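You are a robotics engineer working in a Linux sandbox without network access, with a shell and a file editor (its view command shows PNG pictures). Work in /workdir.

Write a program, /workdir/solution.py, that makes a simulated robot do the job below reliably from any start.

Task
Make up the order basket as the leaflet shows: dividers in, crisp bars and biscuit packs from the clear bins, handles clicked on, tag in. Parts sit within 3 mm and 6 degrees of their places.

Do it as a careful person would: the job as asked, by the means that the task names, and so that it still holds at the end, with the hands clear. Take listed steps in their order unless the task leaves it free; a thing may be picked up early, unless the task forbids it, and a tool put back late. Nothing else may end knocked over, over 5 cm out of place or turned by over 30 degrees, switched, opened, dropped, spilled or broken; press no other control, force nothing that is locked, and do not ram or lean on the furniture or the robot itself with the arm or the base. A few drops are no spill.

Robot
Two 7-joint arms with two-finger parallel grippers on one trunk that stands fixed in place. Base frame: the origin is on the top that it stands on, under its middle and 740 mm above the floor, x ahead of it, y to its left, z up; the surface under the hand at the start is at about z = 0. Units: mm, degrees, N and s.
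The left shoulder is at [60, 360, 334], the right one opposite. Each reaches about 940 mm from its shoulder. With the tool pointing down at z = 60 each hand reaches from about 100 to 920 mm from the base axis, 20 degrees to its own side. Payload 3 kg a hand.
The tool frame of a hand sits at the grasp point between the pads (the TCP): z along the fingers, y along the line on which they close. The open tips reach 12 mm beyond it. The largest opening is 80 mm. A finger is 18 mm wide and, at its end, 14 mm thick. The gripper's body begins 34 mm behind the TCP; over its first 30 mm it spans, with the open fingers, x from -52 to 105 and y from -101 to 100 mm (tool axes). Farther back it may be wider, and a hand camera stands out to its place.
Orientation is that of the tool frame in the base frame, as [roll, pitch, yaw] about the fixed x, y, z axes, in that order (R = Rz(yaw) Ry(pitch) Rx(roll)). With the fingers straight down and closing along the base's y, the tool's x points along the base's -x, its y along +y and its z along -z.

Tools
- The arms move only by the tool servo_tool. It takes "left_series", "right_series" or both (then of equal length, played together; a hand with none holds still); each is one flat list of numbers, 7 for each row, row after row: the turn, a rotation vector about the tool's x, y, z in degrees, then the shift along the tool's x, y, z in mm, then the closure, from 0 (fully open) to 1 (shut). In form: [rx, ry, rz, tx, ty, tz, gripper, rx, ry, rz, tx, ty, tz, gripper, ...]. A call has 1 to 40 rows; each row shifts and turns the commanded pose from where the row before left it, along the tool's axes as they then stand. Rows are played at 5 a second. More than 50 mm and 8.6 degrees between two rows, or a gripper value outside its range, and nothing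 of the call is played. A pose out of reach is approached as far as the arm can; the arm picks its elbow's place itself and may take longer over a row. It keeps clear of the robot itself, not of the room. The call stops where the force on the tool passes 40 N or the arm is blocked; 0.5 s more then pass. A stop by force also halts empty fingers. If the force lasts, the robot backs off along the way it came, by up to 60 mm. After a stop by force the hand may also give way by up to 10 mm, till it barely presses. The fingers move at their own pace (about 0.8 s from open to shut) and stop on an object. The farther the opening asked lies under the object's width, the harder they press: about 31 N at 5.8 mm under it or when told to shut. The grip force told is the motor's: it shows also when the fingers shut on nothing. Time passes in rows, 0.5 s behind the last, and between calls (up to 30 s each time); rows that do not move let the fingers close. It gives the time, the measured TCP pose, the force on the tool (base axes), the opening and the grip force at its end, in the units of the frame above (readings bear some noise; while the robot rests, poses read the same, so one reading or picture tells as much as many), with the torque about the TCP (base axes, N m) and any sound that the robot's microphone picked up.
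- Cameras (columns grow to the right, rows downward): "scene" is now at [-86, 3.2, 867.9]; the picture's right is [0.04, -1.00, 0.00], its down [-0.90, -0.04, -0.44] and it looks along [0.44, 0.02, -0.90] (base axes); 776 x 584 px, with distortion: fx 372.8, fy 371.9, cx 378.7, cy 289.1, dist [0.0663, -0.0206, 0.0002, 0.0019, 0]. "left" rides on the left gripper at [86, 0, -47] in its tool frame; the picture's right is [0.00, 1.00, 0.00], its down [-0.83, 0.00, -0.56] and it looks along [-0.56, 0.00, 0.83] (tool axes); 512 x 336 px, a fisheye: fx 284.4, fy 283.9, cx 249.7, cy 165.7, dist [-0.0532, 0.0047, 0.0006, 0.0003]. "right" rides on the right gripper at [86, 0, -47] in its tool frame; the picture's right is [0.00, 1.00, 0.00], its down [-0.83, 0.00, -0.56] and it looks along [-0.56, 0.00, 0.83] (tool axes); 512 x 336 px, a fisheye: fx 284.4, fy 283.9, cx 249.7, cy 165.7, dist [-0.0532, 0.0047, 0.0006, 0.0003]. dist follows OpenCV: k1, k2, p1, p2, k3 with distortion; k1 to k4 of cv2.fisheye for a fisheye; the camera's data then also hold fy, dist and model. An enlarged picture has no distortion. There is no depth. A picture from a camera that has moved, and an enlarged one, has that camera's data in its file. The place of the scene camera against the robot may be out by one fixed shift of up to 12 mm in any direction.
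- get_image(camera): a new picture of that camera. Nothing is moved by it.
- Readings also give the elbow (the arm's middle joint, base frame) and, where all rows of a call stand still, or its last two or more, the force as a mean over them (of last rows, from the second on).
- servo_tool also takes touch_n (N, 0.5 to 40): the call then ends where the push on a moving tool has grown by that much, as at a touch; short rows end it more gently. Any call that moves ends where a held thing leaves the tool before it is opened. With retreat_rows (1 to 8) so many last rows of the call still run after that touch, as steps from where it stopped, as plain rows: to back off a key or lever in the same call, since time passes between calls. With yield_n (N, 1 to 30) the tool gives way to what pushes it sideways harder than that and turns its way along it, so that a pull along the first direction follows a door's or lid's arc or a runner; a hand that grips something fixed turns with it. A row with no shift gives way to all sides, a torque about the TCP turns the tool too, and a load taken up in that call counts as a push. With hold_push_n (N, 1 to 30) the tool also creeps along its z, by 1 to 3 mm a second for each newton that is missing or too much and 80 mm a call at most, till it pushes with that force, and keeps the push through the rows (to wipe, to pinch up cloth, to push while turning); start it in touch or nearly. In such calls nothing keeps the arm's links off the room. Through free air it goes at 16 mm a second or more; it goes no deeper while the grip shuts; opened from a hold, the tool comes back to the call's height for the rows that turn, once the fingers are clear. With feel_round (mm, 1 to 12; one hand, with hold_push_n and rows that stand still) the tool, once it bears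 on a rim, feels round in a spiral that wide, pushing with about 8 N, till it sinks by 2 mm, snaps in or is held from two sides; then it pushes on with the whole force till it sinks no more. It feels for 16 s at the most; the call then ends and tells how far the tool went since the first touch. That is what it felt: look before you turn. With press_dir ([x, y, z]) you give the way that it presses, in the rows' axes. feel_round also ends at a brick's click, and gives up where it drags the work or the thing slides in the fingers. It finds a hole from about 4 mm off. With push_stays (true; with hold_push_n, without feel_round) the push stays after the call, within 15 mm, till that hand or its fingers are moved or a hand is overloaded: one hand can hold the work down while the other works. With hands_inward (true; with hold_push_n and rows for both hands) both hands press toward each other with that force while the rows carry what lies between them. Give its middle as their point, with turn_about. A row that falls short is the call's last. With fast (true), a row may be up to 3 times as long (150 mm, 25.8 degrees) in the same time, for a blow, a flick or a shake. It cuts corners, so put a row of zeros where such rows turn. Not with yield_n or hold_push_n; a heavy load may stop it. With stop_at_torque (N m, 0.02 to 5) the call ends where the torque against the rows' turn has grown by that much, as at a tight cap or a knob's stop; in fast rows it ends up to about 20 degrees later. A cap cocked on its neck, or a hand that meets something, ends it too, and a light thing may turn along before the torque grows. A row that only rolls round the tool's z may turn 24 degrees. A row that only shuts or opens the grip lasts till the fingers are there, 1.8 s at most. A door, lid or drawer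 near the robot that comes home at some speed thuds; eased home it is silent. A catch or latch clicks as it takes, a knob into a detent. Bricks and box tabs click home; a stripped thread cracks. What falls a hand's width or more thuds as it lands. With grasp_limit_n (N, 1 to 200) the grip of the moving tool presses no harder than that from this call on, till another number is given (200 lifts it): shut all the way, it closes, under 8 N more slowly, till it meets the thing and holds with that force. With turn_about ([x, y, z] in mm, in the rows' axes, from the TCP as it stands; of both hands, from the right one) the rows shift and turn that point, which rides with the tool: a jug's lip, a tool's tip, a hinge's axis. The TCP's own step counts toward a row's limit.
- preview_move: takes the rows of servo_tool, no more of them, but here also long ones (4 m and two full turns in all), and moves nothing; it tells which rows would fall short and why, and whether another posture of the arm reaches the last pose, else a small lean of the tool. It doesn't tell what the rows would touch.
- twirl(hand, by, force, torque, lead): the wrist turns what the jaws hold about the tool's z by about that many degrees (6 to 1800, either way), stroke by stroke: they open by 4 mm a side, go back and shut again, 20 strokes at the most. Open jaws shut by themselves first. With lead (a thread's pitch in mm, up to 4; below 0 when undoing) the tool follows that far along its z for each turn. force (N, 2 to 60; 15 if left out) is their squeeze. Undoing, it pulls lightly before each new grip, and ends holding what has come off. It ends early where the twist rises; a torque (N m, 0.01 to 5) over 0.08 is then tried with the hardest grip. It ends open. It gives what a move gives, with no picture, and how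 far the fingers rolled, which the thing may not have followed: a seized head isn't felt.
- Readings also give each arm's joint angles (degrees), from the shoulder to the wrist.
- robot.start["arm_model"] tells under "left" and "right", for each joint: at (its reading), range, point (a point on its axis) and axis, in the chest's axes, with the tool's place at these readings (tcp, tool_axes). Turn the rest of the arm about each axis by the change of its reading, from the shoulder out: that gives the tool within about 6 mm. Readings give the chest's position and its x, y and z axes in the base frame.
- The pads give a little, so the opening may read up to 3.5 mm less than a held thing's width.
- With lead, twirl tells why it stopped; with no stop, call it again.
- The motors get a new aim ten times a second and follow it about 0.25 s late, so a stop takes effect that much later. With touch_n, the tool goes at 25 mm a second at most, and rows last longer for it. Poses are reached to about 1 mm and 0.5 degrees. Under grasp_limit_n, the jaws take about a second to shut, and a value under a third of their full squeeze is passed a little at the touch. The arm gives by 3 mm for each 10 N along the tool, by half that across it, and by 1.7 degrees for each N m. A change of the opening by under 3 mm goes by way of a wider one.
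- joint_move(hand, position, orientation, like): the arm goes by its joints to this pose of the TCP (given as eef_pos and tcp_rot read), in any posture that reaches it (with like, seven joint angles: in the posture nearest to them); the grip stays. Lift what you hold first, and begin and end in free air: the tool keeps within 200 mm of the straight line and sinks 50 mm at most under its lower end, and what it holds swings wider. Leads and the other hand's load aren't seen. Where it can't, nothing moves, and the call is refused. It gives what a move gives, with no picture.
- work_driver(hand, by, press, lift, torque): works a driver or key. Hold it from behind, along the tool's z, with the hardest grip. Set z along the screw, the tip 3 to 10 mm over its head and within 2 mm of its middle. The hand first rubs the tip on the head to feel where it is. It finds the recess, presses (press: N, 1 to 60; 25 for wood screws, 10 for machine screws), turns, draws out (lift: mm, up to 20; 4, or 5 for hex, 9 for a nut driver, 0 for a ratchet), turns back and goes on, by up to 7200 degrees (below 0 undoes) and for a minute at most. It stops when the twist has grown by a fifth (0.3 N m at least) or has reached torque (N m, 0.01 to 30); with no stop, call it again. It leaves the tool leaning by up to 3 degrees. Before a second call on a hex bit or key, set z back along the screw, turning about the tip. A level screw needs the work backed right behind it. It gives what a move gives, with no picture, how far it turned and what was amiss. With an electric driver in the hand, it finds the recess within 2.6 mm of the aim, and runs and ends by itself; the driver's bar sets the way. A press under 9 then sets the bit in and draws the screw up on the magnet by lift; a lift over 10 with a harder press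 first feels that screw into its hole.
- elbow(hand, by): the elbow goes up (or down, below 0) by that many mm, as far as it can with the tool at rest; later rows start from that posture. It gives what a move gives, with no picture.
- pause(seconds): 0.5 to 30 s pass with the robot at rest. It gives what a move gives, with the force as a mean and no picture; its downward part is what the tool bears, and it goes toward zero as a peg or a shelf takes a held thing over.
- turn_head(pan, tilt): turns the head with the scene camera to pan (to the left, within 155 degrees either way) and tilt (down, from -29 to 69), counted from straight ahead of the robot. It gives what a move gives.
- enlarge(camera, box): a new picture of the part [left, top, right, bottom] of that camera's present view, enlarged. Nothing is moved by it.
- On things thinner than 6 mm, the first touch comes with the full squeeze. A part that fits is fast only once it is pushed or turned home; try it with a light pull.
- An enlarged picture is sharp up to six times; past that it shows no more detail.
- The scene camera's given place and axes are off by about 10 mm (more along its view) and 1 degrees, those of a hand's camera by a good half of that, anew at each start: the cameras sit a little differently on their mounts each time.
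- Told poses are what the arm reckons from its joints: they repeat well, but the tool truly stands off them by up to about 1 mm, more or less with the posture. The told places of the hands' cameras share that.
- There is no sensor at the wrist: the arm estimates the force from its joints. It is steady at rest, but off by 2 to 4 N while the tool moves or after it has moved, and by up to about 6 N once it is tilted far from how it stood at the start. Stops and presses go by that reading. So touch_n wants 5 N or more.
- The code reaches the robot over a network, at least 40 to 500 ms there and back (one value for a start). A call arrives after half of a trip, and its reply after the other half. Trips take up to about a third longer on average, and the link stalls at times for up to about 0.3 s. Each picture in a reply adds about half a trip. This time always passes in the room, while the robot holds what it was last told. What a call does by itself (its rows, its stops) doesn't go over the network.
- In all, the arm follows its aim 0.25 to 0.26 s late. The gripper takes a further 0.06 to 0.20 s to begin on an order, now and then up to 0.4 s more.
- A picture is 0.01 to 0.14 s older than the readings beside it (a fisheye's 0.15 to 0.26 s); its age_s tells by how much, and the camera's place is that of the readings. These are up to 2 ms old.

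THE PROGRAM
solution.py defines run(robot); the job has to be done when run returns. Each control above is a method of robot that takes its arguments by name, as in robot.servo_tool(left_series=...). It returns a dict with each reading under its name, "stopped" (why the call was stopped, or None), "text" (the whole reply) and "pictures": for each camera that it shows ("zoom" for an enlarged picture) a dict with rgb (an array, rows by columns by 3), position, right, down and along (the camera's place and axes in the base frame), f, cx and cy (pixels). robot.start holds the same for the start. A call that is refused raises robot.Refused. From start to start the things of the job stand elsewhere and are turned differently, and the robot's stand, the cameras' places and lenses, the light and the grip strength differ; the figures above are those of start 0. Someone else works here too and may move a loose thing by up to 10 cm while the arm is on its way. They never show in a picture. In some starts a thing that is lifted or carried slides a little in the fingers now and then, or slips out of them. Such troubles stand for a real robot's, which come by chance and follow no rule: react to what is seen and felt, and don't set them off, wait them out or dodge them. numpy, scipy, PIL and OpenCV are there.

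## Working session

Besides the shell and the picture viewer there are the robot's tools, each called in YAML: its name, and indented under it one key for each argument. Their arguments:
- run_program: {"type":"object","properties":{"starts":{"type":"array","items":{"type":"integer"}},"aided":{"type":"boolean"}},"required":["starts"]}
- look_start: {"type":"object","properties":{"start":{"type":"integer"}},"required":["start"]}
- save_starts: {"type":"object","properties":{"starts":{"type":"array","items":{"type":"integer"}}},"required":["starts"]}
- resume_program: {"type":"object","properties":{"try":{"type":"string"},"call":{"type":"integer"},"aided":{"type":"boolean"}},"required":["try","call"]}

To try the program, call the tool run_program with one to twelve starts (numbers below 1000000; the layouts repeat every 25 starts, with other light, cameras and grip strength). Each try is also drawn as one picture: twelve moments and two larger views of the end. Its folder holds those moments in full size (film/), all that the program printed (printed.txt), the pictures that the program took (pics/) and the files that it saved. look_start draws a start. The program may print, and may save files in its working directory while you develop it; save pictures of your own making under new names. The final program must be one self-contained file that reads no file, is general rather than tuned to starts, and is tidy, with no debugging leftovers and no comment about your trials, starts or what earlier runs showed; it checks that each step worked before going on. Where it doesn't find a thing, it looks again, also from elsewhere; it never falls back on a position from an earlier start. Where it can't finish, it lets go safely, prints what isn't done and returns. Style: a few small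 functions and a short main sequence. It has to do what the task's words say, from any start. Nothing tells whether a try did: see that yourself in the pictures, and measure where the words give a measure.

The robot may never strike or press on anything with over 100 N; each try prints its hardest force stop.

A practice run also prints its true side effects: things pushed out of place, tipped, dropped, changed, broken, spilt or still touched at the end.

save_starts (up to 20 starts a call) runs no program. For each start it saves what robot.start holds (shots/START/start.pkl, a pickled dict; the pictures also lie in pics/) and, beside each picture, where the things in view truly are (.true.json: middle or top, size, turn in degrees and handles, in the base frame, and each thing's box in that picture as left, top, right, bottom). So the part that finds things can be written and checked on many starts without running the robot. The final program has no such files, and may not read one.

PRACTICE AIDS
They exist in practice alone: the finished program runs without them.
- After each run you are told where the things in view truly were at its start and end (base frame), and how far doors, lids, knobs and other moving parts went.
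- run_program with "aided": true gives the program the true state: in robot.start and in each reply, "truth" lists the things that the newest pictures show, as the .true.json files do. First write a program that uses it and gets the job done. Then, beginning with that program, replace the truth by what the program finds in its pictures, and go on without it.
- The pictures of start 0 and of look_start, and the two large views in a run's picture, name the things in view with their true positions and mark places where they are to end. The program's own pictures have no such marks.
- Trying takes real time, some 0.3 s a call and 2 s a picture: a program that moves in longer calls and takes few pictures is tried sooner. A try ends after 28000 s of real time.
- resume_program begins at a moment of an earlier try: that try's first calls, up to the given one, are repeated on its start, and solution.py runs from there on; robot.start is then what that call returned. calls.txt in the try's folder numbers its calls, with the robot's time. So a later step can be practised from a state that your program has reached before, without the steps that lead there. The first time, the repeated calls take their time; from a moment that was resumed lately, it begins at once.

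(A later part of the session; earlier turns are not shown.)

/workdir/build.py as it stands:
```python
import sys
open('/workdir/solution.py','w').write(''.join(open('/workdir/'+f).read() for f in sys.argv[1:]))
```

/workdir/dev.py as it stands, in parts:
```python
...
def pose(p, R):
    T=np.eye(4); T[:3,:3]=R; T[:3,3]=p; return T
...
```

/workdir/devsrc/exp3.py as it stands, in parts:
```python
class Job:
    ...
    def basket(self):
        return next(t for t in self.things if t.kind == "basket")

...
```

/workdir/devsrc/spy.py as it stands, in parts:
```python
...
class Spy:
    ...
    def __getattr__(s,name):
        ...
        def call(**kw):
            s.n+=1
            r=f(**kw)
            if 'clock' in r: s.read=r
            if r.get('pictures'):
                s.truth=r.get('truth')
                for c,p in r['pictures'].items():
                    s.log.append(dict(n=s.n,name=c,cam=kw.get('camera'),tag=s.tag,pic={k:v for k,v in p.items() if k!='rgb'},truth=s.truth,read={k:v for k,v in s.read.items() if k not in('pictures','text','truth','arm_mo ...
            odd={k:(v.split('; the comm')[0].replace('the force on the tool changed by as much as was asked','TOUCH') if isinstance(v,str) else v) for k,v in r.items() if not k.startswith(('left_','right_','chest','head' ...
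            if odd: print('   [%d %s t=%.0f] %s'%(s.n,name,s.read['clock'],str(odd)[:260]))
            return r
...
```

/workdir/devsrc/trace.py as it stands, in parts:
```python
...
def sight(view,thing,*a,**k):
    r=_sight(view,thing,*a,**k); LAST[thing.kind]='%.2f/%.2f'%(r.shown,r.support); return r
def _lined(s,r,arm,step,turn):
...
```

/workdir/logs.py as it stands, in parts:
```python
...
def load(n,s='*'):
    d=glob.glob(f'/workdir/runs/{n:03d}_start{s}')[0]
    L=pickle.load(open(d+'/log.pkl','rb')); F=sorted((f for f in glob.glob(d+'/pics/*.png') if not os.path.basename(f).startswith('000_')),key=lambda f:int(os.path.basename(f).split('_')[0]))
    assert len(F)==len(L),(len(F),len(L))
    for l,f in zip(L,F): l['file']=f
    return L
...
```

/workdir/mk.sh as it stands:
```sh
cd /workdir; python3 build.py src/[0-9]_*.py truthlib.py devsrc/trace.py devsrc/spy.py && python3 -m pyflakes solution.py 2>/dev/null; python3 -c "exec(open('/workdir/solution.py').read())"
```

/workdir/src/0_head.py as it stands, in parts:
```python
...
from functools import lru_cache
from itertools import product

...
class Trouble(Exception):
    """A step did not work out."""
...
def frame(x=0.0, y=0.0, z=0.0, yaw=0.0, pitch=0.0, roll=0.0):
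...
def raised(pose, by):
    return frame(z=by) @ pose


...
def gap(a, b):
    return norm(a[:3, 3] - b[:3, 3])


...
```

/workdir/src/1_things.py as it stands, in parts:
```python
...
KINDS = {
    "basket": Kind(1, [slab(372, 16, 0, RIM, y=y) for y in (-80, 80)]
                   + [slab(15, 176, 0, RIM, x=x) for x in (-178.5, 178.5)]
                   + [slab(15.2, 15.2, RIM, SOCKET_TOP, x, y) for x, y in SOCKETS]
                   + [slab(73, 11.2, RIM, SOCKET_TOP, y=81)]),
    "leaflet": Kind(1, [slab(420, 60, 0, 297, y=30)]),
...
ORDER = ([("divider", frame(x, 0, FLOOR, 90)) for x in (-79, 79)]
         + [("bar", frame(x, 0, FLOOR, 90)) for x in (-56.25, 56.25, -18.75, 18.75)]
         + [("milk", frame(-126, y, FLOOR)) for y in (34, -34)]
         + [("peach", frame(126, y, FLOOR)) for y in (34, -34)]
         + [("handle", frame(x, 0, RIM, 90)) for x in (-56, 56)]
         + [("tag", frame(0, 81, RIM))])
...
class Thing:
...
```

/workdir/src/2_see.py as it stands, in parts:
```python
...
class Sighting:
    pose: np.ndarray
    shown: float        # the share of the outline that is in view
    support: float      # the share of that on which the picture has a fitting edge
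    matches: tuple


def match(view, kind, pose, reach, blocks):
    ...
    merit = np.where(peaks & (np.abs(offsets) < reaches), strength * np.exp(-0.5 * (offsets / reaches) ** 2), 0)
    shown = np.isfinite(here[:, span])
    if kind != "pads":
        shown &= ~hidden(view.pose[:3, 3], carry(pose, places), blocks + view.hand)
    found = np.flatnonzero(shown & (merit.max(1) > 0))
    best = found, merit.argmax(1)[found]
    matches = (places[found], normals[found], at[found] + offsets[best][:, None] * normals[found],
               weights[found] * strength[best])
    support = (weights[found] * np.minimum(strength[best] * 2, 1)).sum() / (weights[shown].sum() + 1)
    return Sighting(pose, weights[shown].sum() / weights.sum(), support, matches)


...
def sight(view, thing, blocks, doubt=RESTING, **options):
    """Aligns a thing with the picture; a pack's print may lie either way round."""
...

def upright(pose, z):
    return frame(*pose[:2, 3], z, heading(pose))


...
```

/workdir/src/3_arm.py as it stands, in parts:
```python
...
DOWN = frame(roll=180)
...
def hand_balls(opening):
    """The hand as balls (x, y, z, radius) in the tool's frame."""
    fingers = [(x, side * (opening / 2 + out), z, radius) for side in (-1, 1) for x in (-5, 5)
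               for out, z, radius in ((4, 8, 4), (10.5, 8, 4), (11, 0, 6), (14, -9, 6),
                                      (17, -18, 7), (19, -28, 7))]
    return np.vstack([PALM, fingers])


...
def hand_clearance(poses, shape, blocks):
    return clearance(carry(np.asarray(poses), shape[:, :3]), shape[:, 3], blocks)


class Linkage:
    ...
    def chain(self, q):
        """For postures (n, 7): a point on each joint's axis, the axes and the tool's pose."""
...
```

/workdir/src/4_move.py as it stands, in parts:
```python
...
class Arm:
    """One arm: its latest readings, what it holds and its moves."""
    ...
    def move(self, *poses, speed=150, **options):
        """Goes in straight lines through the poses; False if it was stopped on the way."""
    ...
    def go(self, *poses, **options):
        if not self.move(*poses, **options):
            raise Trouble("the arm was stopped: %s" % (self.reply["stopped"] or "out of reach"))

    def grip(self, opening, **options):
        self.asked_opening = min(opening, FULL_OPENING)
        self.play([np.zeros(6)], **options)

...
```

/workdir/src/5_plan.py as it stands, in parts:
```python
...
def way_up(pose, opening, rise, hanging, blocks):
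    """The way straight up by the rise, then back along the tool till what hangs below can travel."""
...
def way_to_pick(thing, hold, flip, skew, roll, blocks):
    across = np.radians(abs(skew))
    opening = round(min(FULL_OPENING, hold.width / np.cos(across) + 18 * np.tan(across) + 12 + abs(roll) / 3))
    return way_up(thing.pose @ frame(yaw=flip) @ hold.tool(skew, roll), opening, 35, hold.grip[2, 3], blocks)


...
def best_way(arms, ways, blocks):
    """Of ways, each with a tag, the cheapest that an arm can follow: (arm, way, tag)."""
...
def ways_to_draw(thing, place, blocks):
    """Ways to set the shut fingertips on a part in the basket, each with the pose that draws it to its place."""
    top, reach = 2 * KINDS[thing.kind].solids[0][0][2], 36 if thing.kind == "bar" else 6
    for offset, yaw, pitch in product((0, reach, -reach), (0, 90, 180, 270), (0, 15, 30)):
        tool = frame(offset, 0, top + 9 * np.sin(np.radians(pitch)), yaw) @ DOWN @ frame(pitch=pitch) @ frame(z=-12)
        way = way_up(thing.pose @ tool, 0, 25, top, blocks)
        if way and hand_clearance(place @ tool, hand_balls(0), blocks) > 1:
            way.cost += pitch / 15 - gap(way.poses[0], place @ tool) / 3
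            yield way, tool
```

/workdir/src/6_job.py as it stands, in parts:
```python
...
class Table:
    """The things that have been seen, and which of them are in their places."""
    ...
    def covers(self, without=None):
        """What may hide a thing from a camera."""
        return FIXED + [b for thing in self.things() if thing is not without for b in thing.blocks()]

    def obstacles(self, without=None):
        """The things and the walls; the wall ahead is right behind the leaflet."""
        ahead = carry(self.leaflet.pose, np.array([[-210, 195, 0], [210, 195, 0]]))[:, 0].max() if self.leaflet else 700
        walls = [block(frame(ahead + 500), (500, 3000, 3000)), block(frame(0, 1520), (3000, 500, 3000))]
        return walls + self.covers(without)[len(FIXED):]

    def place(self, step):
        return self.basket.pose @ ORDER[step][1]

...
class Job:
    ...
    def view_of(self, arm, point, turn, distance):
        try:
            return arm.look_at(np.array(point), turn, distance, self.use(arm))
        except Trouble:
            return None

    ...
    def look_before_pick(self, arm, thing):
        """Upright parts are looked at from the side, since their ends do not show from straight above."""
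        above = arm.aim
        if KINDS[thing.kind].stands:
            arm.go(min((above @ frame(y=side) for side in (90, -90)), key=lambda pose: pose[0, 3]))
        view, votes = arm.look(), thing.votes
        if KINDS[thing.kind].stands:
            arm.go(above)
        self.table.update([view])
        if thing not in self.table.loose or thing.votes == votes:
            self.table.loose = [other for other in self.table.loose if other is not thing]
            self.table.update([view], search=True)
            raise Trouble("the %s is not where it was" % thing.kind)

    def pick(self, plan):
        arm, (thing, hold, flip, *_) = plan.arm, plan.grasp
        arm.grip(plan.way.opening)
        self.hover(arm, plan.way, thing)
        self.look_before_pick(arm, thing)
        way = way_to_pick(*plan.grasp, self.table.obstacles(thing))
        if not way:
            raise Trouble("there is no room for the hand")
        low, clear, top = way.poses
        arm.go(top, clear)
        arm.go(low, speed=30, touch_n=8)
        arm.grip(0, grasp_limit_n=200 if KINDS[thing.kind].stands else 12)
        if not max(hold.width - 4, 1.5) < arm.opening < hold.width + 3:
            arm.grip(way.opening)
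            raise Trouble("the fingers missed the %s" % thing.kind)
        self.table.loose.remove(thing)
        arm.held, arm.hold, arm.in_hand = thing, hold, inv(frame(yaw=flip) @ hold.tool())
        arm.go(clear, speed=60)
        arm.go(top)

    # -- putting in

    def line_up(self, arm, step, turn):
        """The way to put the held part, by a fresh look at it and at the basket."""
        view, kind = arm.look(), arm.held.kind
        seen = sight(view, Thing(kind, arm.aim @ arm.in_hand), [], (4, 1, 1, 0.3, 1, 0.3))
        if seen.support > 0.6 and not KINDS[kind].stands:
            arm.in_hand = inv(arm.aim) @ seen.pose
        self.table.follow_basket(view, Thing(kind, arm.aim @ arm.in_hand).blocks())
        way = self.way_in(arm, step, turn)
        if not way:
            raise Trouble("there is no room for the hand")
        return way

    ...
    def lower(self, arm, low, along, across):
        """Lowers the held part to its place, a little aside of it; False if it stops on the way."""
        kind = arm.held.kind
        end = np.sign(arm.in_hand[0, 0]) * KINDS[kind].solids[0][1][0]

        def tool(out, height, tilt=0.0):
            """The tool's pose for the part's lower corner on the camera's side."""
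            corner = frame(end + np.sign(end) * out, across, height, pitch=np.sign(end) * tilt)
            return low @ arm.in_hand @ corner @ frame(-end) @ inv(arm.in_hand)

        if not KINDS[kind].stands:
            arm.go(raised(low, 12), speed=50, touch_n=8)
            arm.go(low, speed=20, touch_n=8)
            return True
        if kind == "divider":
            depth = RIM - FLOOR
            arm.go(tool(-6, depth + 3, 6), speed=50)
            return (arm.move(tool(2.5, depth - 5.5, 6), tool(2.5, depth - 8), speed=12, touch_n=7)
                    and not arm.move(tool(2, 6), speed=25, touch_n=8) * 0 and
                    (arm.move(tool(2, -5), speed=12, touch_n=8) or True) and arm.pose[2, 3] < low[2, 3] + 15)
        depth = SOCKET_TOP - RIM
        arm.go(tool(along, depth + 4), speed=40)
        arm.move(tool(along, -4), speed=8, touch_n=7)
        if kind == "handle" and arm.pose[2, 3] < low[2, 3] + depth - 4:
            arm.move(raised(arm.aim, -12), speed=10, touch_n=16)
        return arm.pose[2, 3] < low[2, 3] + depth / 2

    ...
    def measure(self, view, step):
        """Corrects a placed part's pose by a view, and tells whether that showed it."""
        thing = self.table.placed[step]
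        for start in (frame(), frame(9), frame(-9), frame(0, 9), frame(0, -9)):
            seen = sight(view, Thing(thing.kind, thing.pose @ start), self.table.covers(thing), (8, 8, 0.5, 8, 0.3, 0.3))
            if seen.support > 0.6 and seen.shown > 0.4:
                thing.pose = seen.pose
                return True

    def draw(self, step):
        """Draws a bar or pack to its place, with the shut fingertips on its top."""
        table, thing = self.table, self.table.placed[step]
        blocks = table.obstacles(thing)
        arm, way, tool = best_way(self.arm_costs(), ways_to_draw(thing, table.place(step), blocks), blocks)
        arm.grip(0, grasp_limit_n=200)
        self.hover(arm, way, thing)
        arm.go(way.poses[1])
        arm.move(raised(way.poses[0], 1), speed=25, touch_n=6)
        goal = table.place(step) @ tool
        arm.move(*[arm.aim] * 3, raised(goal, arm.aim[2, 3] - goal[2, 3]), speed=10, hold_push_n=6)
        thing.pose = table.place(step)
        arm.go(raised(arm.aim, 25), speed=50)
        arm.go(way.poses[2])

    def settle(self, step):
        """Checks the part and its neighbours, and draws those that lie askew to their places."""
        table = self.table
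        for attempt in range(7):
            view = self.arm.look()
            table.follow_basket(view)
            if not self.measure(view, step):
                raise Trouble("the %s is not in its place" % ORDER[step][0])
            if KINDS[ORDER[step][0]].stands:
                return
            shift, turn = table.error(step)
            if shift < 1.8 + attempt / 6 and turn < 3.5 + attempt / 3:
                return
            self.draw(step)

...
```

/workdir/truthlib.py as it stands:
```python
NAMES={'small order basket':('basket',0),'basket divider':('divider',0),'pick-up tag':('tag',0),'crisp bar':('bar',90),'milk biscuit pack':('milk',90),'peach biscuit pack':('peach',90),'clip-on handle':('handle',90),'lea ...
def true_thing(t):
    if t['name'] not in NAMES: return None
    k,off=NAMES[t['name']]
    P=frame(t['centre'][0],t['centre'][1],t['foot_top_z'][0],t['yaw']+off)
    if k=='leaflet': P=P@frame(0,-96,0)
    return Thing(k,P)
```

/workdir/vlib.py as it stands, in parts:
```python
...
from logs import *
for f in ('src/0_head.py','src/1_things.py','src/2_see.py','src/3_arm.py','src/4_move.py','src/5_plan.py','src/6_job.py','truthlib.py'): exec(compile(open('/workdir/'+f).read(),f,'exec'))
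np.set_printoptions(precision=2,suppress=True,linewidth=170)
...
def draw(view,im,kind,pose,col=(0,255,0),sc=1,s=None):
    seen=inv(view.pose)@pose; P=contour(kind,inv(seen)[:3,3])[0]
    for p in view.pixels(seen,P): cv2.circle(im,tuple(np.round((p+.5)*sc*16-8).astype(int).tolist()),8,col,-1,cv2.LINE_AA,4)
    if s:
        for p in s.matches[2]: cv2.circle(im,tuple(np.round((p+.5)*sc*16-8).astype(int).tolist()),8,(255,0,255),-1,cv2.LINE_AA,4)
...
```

View /workdir/v/a.png

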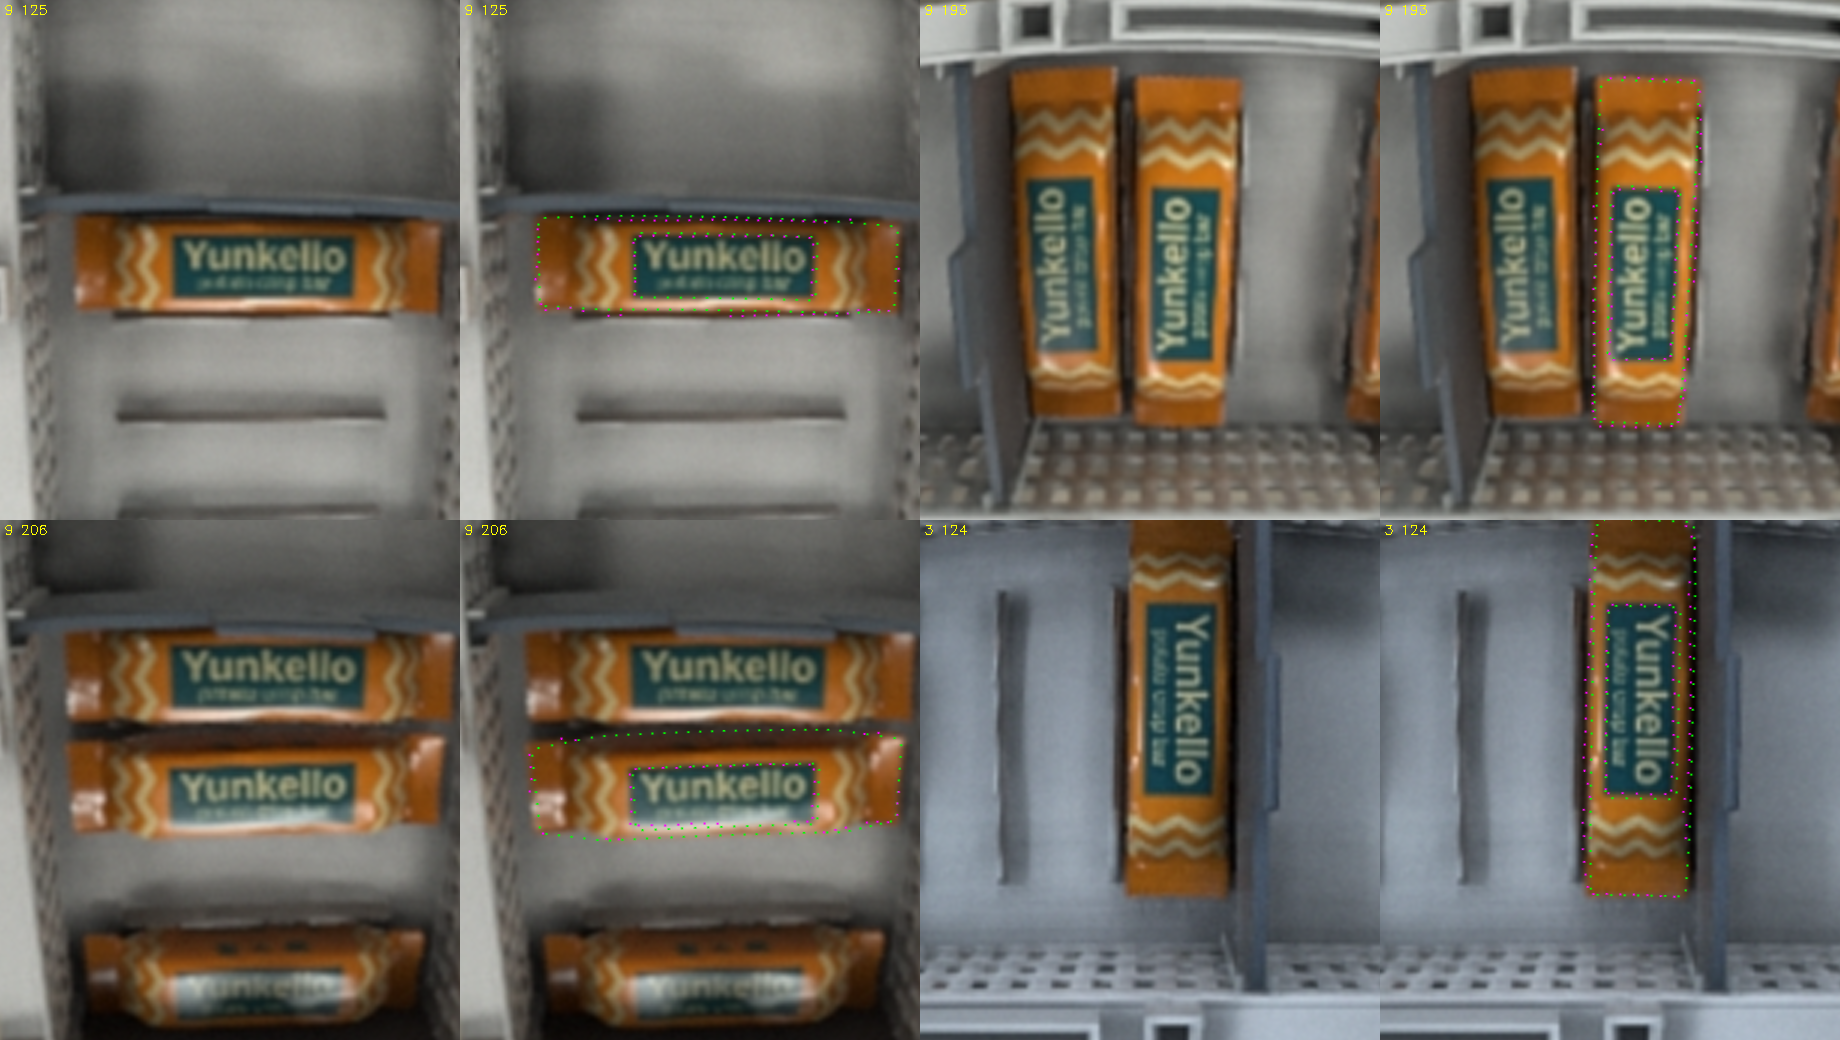

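```bash
cd /workdir && python3 - <<'E'
p='src/2_see.py'; s=open(p).read()
s=s.replace('''    support: float      # the share of that on which the picture has a fitting edge
''','''    support: float      # the share of that on which the picture has a fitting edge
    firmness: float     # the same for its sides or for its ends, whichever is less
''')
s=s.replace('''    support = (weights[found] * np.minimum(strength[best] * 2, 1)).sum() / (weights[shown].sum() + 1)
    return Sighting(pose, weights[shown].sum() / weights.sum(), support, matches)
''','''    fitting, ends = np.minimum(strength[best] * 2, 1), np.abs(steps[:, 0]) < norm(steps, axis=1) / 2
    support, *parts = [(some[found] @ fitting) / (some[shown].sum() + 1)
                       for some in (weights, weights * ends, weights * ~ends)]
    return Sighting(pose, weights[shown].sum() / weights.sum(), support, min(parts), matches)
''')
s=s.replace('''def upright(pose, z):''','''def sight_near(view, thing, blocks, doubt, moves):
    """The best sighting of a thing that may have made one of these moves, or None."""
    sightings = [sight(view, Thing(thing.kind, thing.pose @ move), blocks, doubt) for move in [frame(), *moves]]
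    best = max(sightings, key=lambda seen: seen.support + seen.firmness)
    return best if best.support > 0.4 and best.firmness > 0.3 and best.shown > 0.4 else None


def upright(pose, z):''')
open(p,'w').write(s)

p='src/5_plan.py'; s=open(p).read()
s=s.replace("18 * np.tan(across) + 12 +","18 * np.tan(across) + 10 +")
a=s.index("    for offset, yaw, pitch in product((0, reach")
s=s[:a]+'''    for along, aside, yaw, pitch in product((0, reach, -reach), (0, 6, -6), (0, 90, 180, 270), (0, 15, 25, 35)):
        tool = frame(along, aside, top + 9 * np.sin(np.radians(pitch)), yaw) @ DOWN @ frame(pitch=pitch) @ frame(z=-12)
        way = way_up(thing.pose @ tool, 0, 25, top, blocks)
        if way and hand_clearance(place @ tool, hand_balls(0), blocks) > 1:
            way.cost += pitch / 15 + abs(aside) / 6 - gap(way.poses[0], place @ tool) / 3
            yield way, tool
'''
open(p,'w').write(s)

p='src/6_job.py'; s=open(p).read()
s=s.replace('''        low, clear, top = way.poses
        arm.go(top, clear)
        arm.go(low, speed=30, touch_n=8)
        arm.grip(0,''','''        low, clear, top = way.poses
        arm.go(top, clear)
        self.reach_round(arm, low, clear, hold.width)
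        arm.grip(0,''')
s=s.replace('''    def pick(self, plan):''','''    def reach_round(self, arm, low, clear, width):
        """Lowers the open fingers round a part. Where a clear bin's wall stops one, it keeps closer to the part."""
        for side in (0, 1, -1):
            aside = frame(y=side * (arm.asked_opening - width) / 2)
            arm.go(clear @ aside, speed=40)
            if arm.move(low @ aside, speed=25, touch_n=7):
                return
            if arm.pose[2, 3] < low[2, 3] + 10:
                arm.grip(width + 2)
                arm.move(low @ aside, speed=15, touch_n=7)
                return
            arm.go(clear @ aside, speed=40)
        raise Trouble("something is in the way of the fingers")

    def pick(self, plan):''')
s=s.replace('''        arm.held, arm.hold, arm.in_hand = thing, hold, inv(frame(yaw=flip) @ hold.tool())
''','''        arm.held, arm.hold = thing, hold
        arm.in_hand = inv(raised(frame(yaw=flip) @ hold.tool(), arm.pose[2, 3] - low[2, 3]))
''')
s=s.replace('''        arm.go(clear, speed=60)
        arm.go(top)

    # -- putting''','''        arm.go(raised(arm.aim, 35), speed=60)
        arm.go(top)

    # -- putting''')
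s=s.replace('''        seen = sight(view, Thing(kind, arm.aim @ arm.in_hand), [], (4, 1, 1, 0.3, 1, 0.3))
        if seen.support > 0.6 and not KINDS[kind].stands:
            arm.in_hand = inv(arm.aim) @ seen.pose
''','''        seen = sight(view, Thing(kind, view.tool @ arm.in_hand), [], (4, 0.3, 1, 0.2, 1, 0.2))
        if seen.support > 0.6 and not KINDS[kind].stands:
            arm.in_hand = inv(view.tool) @ seen.pose
''')
a=s.index("        for start in (frame(), frame(9)"); b=s.index("    def draw(self")
s=s[:a]+'''        if KINDS[thing.kind].stands:
            seen = sight(view, thing, self.table.covers(thing), (2, 2, 2, 2, 1, 1))
            seen = seen if seen.support > 0.55 and seen.shown > 0.3 else None
        else:
            seen = sight_near(view, thing, self.table.covers(thing), (8, 8, 0.5, 8, 0.3, 0.3),
                              [frame(9), frame(-9), frame(0, 7), frame(0, -7), frame(yaw=15), frame(yaw=-15)])
        if seen:
            thing.pose = seen.pose
        return bool(seen)

'''+s[b:]
s=s.replace('''        arm.go(raised(arm.aim, 25), speed=50)
        arm.go(way.poses[2])''','''        arm.aim = arm.pose
        arm.move(raised(arm.aim, 25), speed=50)
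        arm.move(way.poses[2])''')
s=s.replace('''            if not self.measure(view, step):
                raise Trouble("the %s is not in its place" % ORDER[step][0])
''','''            others = (self.view_of(self.arm, table.place(step)[:3, 3], turn, 300) for turn in (0, 90, -90))
            if not any(view and self.measure(view, step) for view in chain([view], others)):
                raise Trouble("the %s is not in its place" % ORDER[step][0])
''')
s=s.replace('''            return (arm.move(tool(2.5, depth - 5.5, 6), tool(2.5, depth - 8), speed=12, touch_n=7)
                    and not arm.move(tool(2, 6), speed=25, touch_n=8) * 0 and
                    (arm.move(tool(2, -5), speed=12, touch_n=8) or True) and arm.pose[2, 3] < low[2, 3] + 15)
''','''            if arm.move(tool(2.5, depth - 5.5, 6), tool(2.5, depth - 8), speed=12, touch_n=7):
                arm.move(tool(2, -6), speed=20, touch_n=8)
            return arm.pose[2, 3] < low[2, 3] + 15
''')
open(p,'w').write(s)
p='src/0_head.py'; s=open(p).read()
s=s.replace("from itertools import product","from itertools import chain, product"); open(p,'w').write(s)
p='devsrc/spy.py'; s=open(p).read()
s=s.replace("            r=f(**kw)\n","""            try: r=f(**kw)
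            except s.Refused as e:
                print('   REFUSED',name,{k:np.round(v,1).tolist() if isinstance(v,list) and len(v)<8 else '' for k,v in kw.items()},'from',s.read.get(kw.get('hand','')+'_joint angles'),str(e)[:200]); raise
            if 'hold_push_n' in kw and not getattr(s,'told',0): s.told=1; open('push.txt','w').write(r['text'])
""")
open(p,'w').write(s)
p='devsrc/trace.py'; s=open(p).read()
s=s.replace("'%.2f/%.2f'%(r.shown,r.support); return r","'%.2f/%.2f/%.2f'%(r.shown,r.support,r.firmness); return r\n_sn=sight_near\ndef sight_near(view,thing,*a,**k):\n    r=_sn(view,thing,*a,**k)\n    if r: LAST[thing.kind]='%.2f/%.2f/%.2f'%(r.shown,r.support,r.firmness)\n    return r")
open(p,'w').write(s)
E
cat > t18.py <<'E'
from vlib import *
import json,types
# can every placed bar and pack be drawn?
for s in range(25):
    st=pickle.load(open(f'shots/{s}/start.pkl','rb')); T={}
    for f in glob.glob(f'shots/{s}/pics/*.true.json'):
        for t in json.load(open(f))['things']: T[t['name'],tuple(t['centre'])]=t
    th=[t for t in map(true_thing,T.values()) if t]
    tb=Table(); tb.basket=[t for t in th if t.kind=='basket'][0]; tb.leaflet=next((t for t in th if t.kind=='leaflet'),None); tb.loose=[t for t in th if t.kind in('handle','tag')]
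    arms=[Arm(types.SimpleNamespace(start=st),sd) for sd in('right','left')]; arms=[a for a in arms if norm(tb.basket.pose[:2,3]-a.linkage.points[0,:2])<700]
    o=[]; t0=time.time()
    for k in range(10):
        tb.placed[k]=Thing(ORDER[k][0],tb.place(k))
        if k<2: continue
        th_=Thing(ORDER[k][0],tb.place(k)@frame(4,1,0,2)); bl=tb.obstacles(tb.placed[k])
        try:
            a,w,tool=best_way({a:0 for a in arms},ways_to_draw(th_,tb.place(k),bl),bl); o.append('%s%.0f'%(a.side[0],np.degrees(np.arccos(-tool[2,2]))))
        except Trouble: o.append('---')
    print(s,tb.basket.pose[:2,3],len(arms),*o,'%.0fs'%(time.time()-t0))
E
python3 t18.py
```

```text
0 [317.  69.] 2 l25 r0 r0 l0 r0 r0 r0 r0 1s
1 [278. 114.] 2 l25 r0 r0 r0 r0 r0 r0 r0 1s
2 [ 320. -208.] 2 l25 l0 l0 l0 r0 l0 l0 l0 3s
3 [ 322. -380.] 1 --- r0 r0 r0 r15 r25 r0 r25 10s
4 [332.  -6.] 2 l25 r0 l0 l0 r0 r0 r0 l0 3s
5 [ 322. -108.] 2 l25 l0 l0 l0 r0 r0 l0 l0 2s
6 [172.  61.] 2 l25 r0 r0 r0 r0 r0 l0 l0 2s
7 [322. -36.] 2 l25 r0 l0 l0 r0 r0 l0 l0 2s
8 [ 330. -193.] 2 l25 l0 l0 l0 r0 r0 l0 l0 2s
9 [ 344. -195.] 2 l25 l0 l0 l0 r0 r0 l0 l0 1s
10 [310. 112.] 2 l25 r0 r0 r0 r0 r0 r0 r0 1s
11 [ 323. -288.] 2 l15 l0 l0 l0 l0 l0 r15 l15 4s
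12 [330. -87.] 2 l25 r0 l0 l0 r0 r0 l0 l0 1s
13 [ 269. -394.] 1 --- --- --- --- r15 r25 r15 r25 8s
14 [ 320. -195.] 2 l25 l0 l0 l0 r0 l0 l0 l0 2s
15 [ 270. -545.] 1 r25 r0 r25 r0 r15 --- r0 r0 5s
16 [ 279. -339.] 1 --- --- --- --- r15 r25 r15 r25 9s
17 [ 325. -373.] 1 --- r0 r0 r0 r15 r25 r0 r25 10s
18 [ 354. -392.] 1 r25 r0 r0 r0 r0 r15 r0 r15 8s
19 [ 352. -506.] 1 r25 r0 r0 r0 r0 r15 r0 r0 7s
20 [322. -89.] 2 l25 r0 l0 l0 r0 r0 l0 l0 2s
21 [ 326. -478.] 1 r25 r0 r0 r0 r15 r25 r0 r0 9s
22 [321. 101.] 2 l25 r0 r0 r0 r0 r0 r0 r0 1s
23 [ 325. -295.] 1 --- r0 r0 r0 r0 r15 r15 r25 8s
24 [223. 102.] 2 l25 r0 r0 r0 r0 r0 r0 l0 2s
```

```bash
cd /workdir && python3 - <<'E'
p='src/5_plan.py'; s=open(p).read()
a=s.index("    top, reach = 2 * KINDS")
s=s[:a]+'''    top, spots = 2 * KINDS[thing.kind].solids[0][0][2], np.arange(-36, 37, 12) if thing.kind == "bar" else (-6, 0, 6)
    for along, aside, yaw, pitch in product(spots, (0, 8, -8), (0, 90, 180, 270), (0, 10, 20, 30, 40)):
        tool = frame(along, aside, top + 9 * np.sin(np.radians(pitch)), yaw) @ DOWN @ frame(pitch=pitch) @ frame(z=-12)
        way = way_up(thing.pose @ tool, 0, 25, top, blocks)
        if way and hand_clearance(place @ tool, hand_balls(0), blocks) > 1:
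            way.cost += pitch / 15 + abs(aside) / 8 - gap(way.poses[0], place @ tool) / 3
            yield way, tool
'''
open(p,'w').write(s)
E
sed -i 's/for s in range(25):/for s in (0,2,3,11,13,15,16,17,18,19,21,23):/' t18.py; python3 t18.py
```

```text
0 [317.  69.] 2 r0 r0 r0 l0 r0 r0 r0 r0 3s
2 [ 320. -208.] 2 l0 l0 l0 l0 r0 l0 l0 l0 2s
3 [ 322. -380.] 1 r10 r0 r10 r10 r10 r20 r0 r20 9s
11 [ 323. -288.] 2 l0 l0 l0 l0 l0 l0 r10 l10 5s
13 [ 269. -394.] 1 r10 r10 r10 r10 r10 r20 r20 r30 10s
15 [ 270. -545.] 1 r10 r0 r10 r10 r10 --- r0 r0 7s
16 [ 279. -339.] 1 r10 r10 r10 r10 r10 r20 r10 r30 12s
17 [ 325. -373.] 1 r10 r0 r10 r10 r10 r20 r0 r20 10s
18 [ 354. -392.] 1 r10 r0 r10 r10 r0 r20 r0 r20 8s
19 [ 352. -506.] 1 r0 r0 r0 r0 r10 r20 r0 r0 6s
21 [ 326. -478.] 1 r10 r0 r10 r10 r10 r30 r0 r0 8s
23 [ 325. -295.] 1 r10 r10 r10 r10 r0 r10 r10 r20 9s
```

```bash
cd /workdir && sh mk.sh; cat > tr.sh <<'E'
# usage: tr.sh run start [grep pattern]
cut -c1-200 /workdir/runs/$1_start$2/trace.txt | sed 's/the force on the tool changed by as much as was asked.*/TOUCH/; s/measured/meas/; s/vs truth/~/; s/lined: held/held/; s/basket/b/; s/, /,/g; s/ 0\.0 y/ y/g; s/ t0)/)/g' | grep -v "TOUCH'}$" | grep -E "${3:-.}"
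E
```

```text
(no output)
```

run_program:
  starts: [7,9,2,3]
  aided: true

```text
start 7: the program ran to its end; ended at 307 s after 163 calls; force stops 0; side effects: none; picture: runs/017_start7/film.png
truly, at the start (base frame, mm): small order basket middle [322.0, -36.0, 39.0], turned -89.0 degrees; basket divider middle [502.0, 75.0, 46.0], turned -97.0 degrees; basket divider middle [468.0, -193.0, 46.0], turned -97.0 degrees; pick-up tag middle [485.0, -59.0, 34.0], turned -97.0 degrees; crisp bar middle [345.0, 406.0, 18.0], turned -90.0 degrees; crisp bar middle [342.0, 350.0, 18.0], turned -93.0 degrees; crisp bar middle [340.0, 293.0, 18.0], turned -91.0 degrees; crisp bar middle [338.0, 236.0, 18.0], turned -94.0 degrees; milk biscuit pack middle [139.0, -190.0, 15.0], turned 178.0 degrees; milk biscuit pack middle [302.0, -378.0, 19.0], turned 45.0 degrees; peach biscuit pack middle [324.0, -527.0, 15.0], turned -106.0 degrees; peach biscuit pack middle [604.0, -394.0, 15.0], turned 23.0 degrees; clip-on handle middle [529.0, 316.0, 53.0], turned 2.0 degrees; clip-on handle middle [446.0, -389.0, 53.0], turned 0.0 degrees; left handle holder middle [529.0, 316.0, 10.0], turned -88.0 degrees; leaflet middle [661.0, -55.0, 133.0], turned -92.0 degrees
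truly, at the end (base frame, mm): small order basket middle [318.0, -37.0, 39.0], turned -89.0 degrees; basket divider middle [317.0, 43.0, 42.0], turned 1.0 degrees; basket divider middle [319.0, -116.0, 42.0], turned 1.0 degrees; pick-up tag middle [484.0, -59.0, 34.0], turned -97.0 degrees; crisp bar middle [320.0, 26.0, 19.0], turned -152.0 degrees; crisp bar middle [342.0, 350.0, 18.0], turned -93.0 degrees; crisp bar middle [340.0, 293.0, 18.0], turned -91.0 degrees; crisp bar middle [338.0, 236.0, 18.0], turned -94.0 degrees; milk biscuit pack middle [139.0, -190.0, 15.0], turned 178.0 degrees; milk biscuit pack middle [302.0, -378.0, 19.0], turned 45.0 degrees; peach biscuit pack middle [324.0, -527.0, 15.0], turned -106.0 degrees; peach biscuit pack middle [604.0, -394.0, 15.0], turned 23.0 degrees; clip-on handle middle [529.0, 316.0, 53.0], turned 2.0 degrees; clip-on handle middle [446.0, -389.0, 53.0], turned 0.0 degrees
Step 3: the bar is not in its place
Step 3: the bar is not in its place
Step 3: the bar is not in its place
Not done: bar, bar, bar, bar, milk, milk, peach, peach, handle, handle, tag

start 9: the program ran to its end; ended at 683 s after 364 calls; force stops 0; side effects: none; picture: runs/017_start9/film.png
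truly, at the start (base frame, mm): small order basket middle [344.0, -195.0, 39.0], turned -96.0 degrees; basket divider middle [494.0, -60.0, 46.0], turned -90.0 degrees; basket divider middle [492.0, -330.0, 46.0], turned -90.0 degrees; pick-up tag middle [493.0, -195.0, 34.0], turned -90.0 degrees; crisp bar middle [326.0, 243.0, 18.0], turned -93.0 degrees; crisp bar middle [96.0, -150.0, 14.0], turned 176.0 degrees; crisp bar middle [317.0, 129.0, 18.0], turned -93.0 degrees; crisp bar middle [312.0, 72.0, 18.0], turned -97.0 degrees; milk biscuit pack middle [329.0, -677.0, 15.0], turned 160.0 degrees; milk biscuit pack middle [553.0, -595.0, 15.0], turned 169.0 degrees; peach biscuit pack middle [355.0, -552.0, 19.0], turned -88.0 degrees; clip-on handle middle [511.0, 132.0, 53.0], turned -2.0 degrees; clip-on handle middle [464.0, -579.0, 53.0], turned -10.0 degrees; left handle holder middle [511.0, 132.0, 10.0], turned -92.0 degrees; leaflet middle [656.0, -230.0, 133.0], turned -87.0 degrees; divider holder middle [493.0, -195.0, 10.0], turned -90.0 degrees
truly, at the end (base frame, mm): small order basket middle [345.0, -195.0, 39.0], turned -97.0 degrees; basket divider middle [336.0, -274.0, 42.0], turned -6.0 degrees; basket divider middle [354.0, -117.0, 42.0], turned -6.0 degrees; pick-up tag middle [493.0, -195.0, 34.0], turned -90.0 degrees; crisp bar middle [346.0, -177.0, 18.0], turned 84.0 degrees; crisp bar middle [340.0, -252.0, 18.0], turned -97.0 degrees; crisp bar middle [352.0, -140.0, 18.0], turned -97.0 degrees; crisp bar middle [343.0, -213.0, 18.0], turned -97.0 degrees; milk biscuit pack middle [394.0, -73.0, 19.0], turned -8.0 degrees; milk biscuit pack middle [547.0, -594.0, 15.0], turned 170.0 degrees; peach biscuit pack middle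 [109.0, -549.0, 15.0], turned -26.0 degrees; peach biscuit pack middle [355.0, -552.0, 19.0], turned -88.0 degrees; clip-on handle middle [511.0, 132.0, 53.0], turned -2.0 degrees; clip-on handle middle [464.0, -579.0, 53.0], turned -10.0 degrees
Step 1: the arm was stopped: stopped in row 3 (left hand): the held thing left the tool; the commanded pose is now the measured one
Step 8: the fingers missed the milk
Step 8: the fingers missed the milk
Step 8: there is no room for the hand
Not done: milk, peach, peach, handle, handle, tag

start 2: the program ran to its end; ended at 424 s after 210 calls; force stops 0; side effects: none; picture: runs/017_start2/film.png
truly, at the start (base frame, mm): small order basket middle [320.0, -208.0, 39.0], turned -86.0 degrees; basket divider middle [483.0, -58.0, 46.0], turned -82.0 degrees; basket divider middle [523.0, -325.0, 46.0], turned -82.0 degrees; pick-up tag middle [503.0, -192.0, 34.0], turned -82.0 degrees; crisp bar middle [618.0, 131.0, 14.0], turned -7.0 degrees; crisp bar middle [269.0, 167.0, 18.0], turned -8.0 degrees; crisp bar middle [113.0, 66.0, 14.0], turned -143.0 degrees; crisp bar middle [317.0, 72.0, 18.0], turned -92.0 degrees; milk biscuit pack middle [303.0, -560.0, 19.0], turned -104.0 degrees; milk biscuit pack middle [355.0, -468.0, 19.0], turned -92.0 degrees; peach biscuit pack middle [376.0, -660.0, 15.0], turned 70.0 degrees; clip-on handle middle [451.0, 143.0, 53.0], turned -4.0 degrees; clip-on handle middle [500.0, -559.0, 53.0], turned -19.0 degrees; leaflet middle [674.0, -195.0, 133.0], turned -90.0 degrees; right handle holder middle [500.0, -559.0, 10.0], turned -109.0 degrees; divider holder middle [503.0, -192.0, 10.0], turned -82.0 degrees
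truly, at the end (base frame, mm): small order basket middle [303.0, -208.0, 39.0], turned -88.0 degrees; basket divider middle [300.0, -129.0, 42.0], turned 2.0 degrees; basket divider middle [307.0, -287.0, 42.0], turned -178.0 degrees; pick-up tag middle [503.0, -192.0, 34.0], turned -82.0 degrees; crisp bar middle [301.0, -152.0, 18.0], turned 92.0 degrees; crisp bar middle [269.0, 166.0, 18.0], turned -8.0 degrees; crisp bar middle [113.0, 66.0, 14.0], turned -143.0 degrees; crisp bar middle [296.0, -266.0, 19.0], turned 178.0 degrees; milk biscuit pack middle [303.0, -560.0, 19.0], turned -104.0 degrees; milk biscuit pack middle [355.0, -468.0, 19.0], turned -92.0 degrees; peach biscuit pack middle [96.0, -542.0, 15.0], turned 2.0 degrees; peach biscuit pack middle [376.0, -660.0, 15.0], turned 70.0 degrees; clip-on handle middle [451.0, 143.0, 53.0], turned -4.0 degrees; clip-on handle middle [500.0, -559.0, 53.0], turned -19.0 degrees
Step 4: the bar is not in its place
Step 4: the bar is not in its place
Step 4: the bar is not in its place
Not done: bar, bar, bar, milk, milk, peach, peach, handle, handle, tag

start 3: the program ran to its end; ended at 225 s after 119 calls; force stops 0; side effects: none; picture: runs/017_start3/film.png
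truly, at the start (base frame, mm): small order basket middle [322.0, -380.0, 39.0], turned -89.0 degrees; basket divider middle [454.0, -241.0, 46.0], turned -88.0 degrees; basket divider middle [462.0, -511.0, 46.0], turned -88.0 degrees; pick-up tag middle [458.0, -376.0, 34.0], turned -88.0 degrees; crisp bar middle [322.0, 47.0, 18.0], turned -92.0 degrees; crisp bar middle [154.0, -126.0, 14.0], turned -9.0 degrees; crisp bar middle [315.0, -67.0, 18.0], turned -92.0 degrees; crisp bar middle [312.0, -123.0, 18.0], turned -96.0 degrees; milk biscuit pack middle [146.0, -750.0, 15.0], turned -171.0 degrees; milk biscuit pack middle [182.0, -855.0, 15.0], turned -73.0 degrees; peach biscuit pack middle [344.0, -768.0, 19.0], turned -92.0 degrees; clip-on handle middle [494.0, -39.0, 53.0], turned -20.0 degrees; clip-on handle middle [543.0, -728.0, 53.0], turned 1.0 degrees; left handle holder middle [494.0, -39.0, 10.0], turned -110.0 degrees; low crisp bar bin middle [317.0, -38.0, 18.0], turned -94.0 degrees; leaflet middle [649.0, -389.0, 133.0], turned -96.0 degrees
truly, at the end (base frame, mm): small order basket middle [319.0, -381.0, 39.0], turned -90.0 degrees; basket divider middle [319.0, -301.0, 42.0], turned -180.0 degrees; basket divider middle [320.0, -460.0, 42.0], turned -179.0 degrees; pick-up tag middle [458.0, -376.0, 34.0], turned -88.0 degrees; crisp bar middle [322.0, -320.0, 18.0], turned -89.0 degrees; crisp bar middle [154.0, -126.0, 14.0], turned -9.0 degrees; crisp bar middle [315.0, -66.0, 18.0], turned -92.0 degrees; crisp bar middle [312.0, -123.0, 18.0], turned -96.0 degrees; milk biscuit pack middle [146.0, -750.0, 15.0], turned -171.0 degrees; milk biscuit pack middle [182.0, -855.0, 15.0], turned -73.0 degrees; peach biscuit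 pack middle [344.0, -768.0, 19.0], turned -92.0 degrees; peach biscuit pack middle [94.0, -516.0, 15.0], turned -179.0 degrees; clip-on handle middle [494.0, -39.0, 53.0], turned -20.0 degrees; clip-on handle middle [543.0, -728.0, 53.0], turned 1.0 degrees; decimal point tile middle [249.0, 811.0, 43.0], turned -90.0 degrees; number one tile middle [249.0, 877.0, 43.0], turned -90.0 degrees
Step 3: the hand finds no way to the place
Step 3: the hand finds no way to the place
Step 3: the hand finds no way to the place
Not done: bar, bar, bar, bar, milk, milk, peach, peach, handle, handle, tag
```

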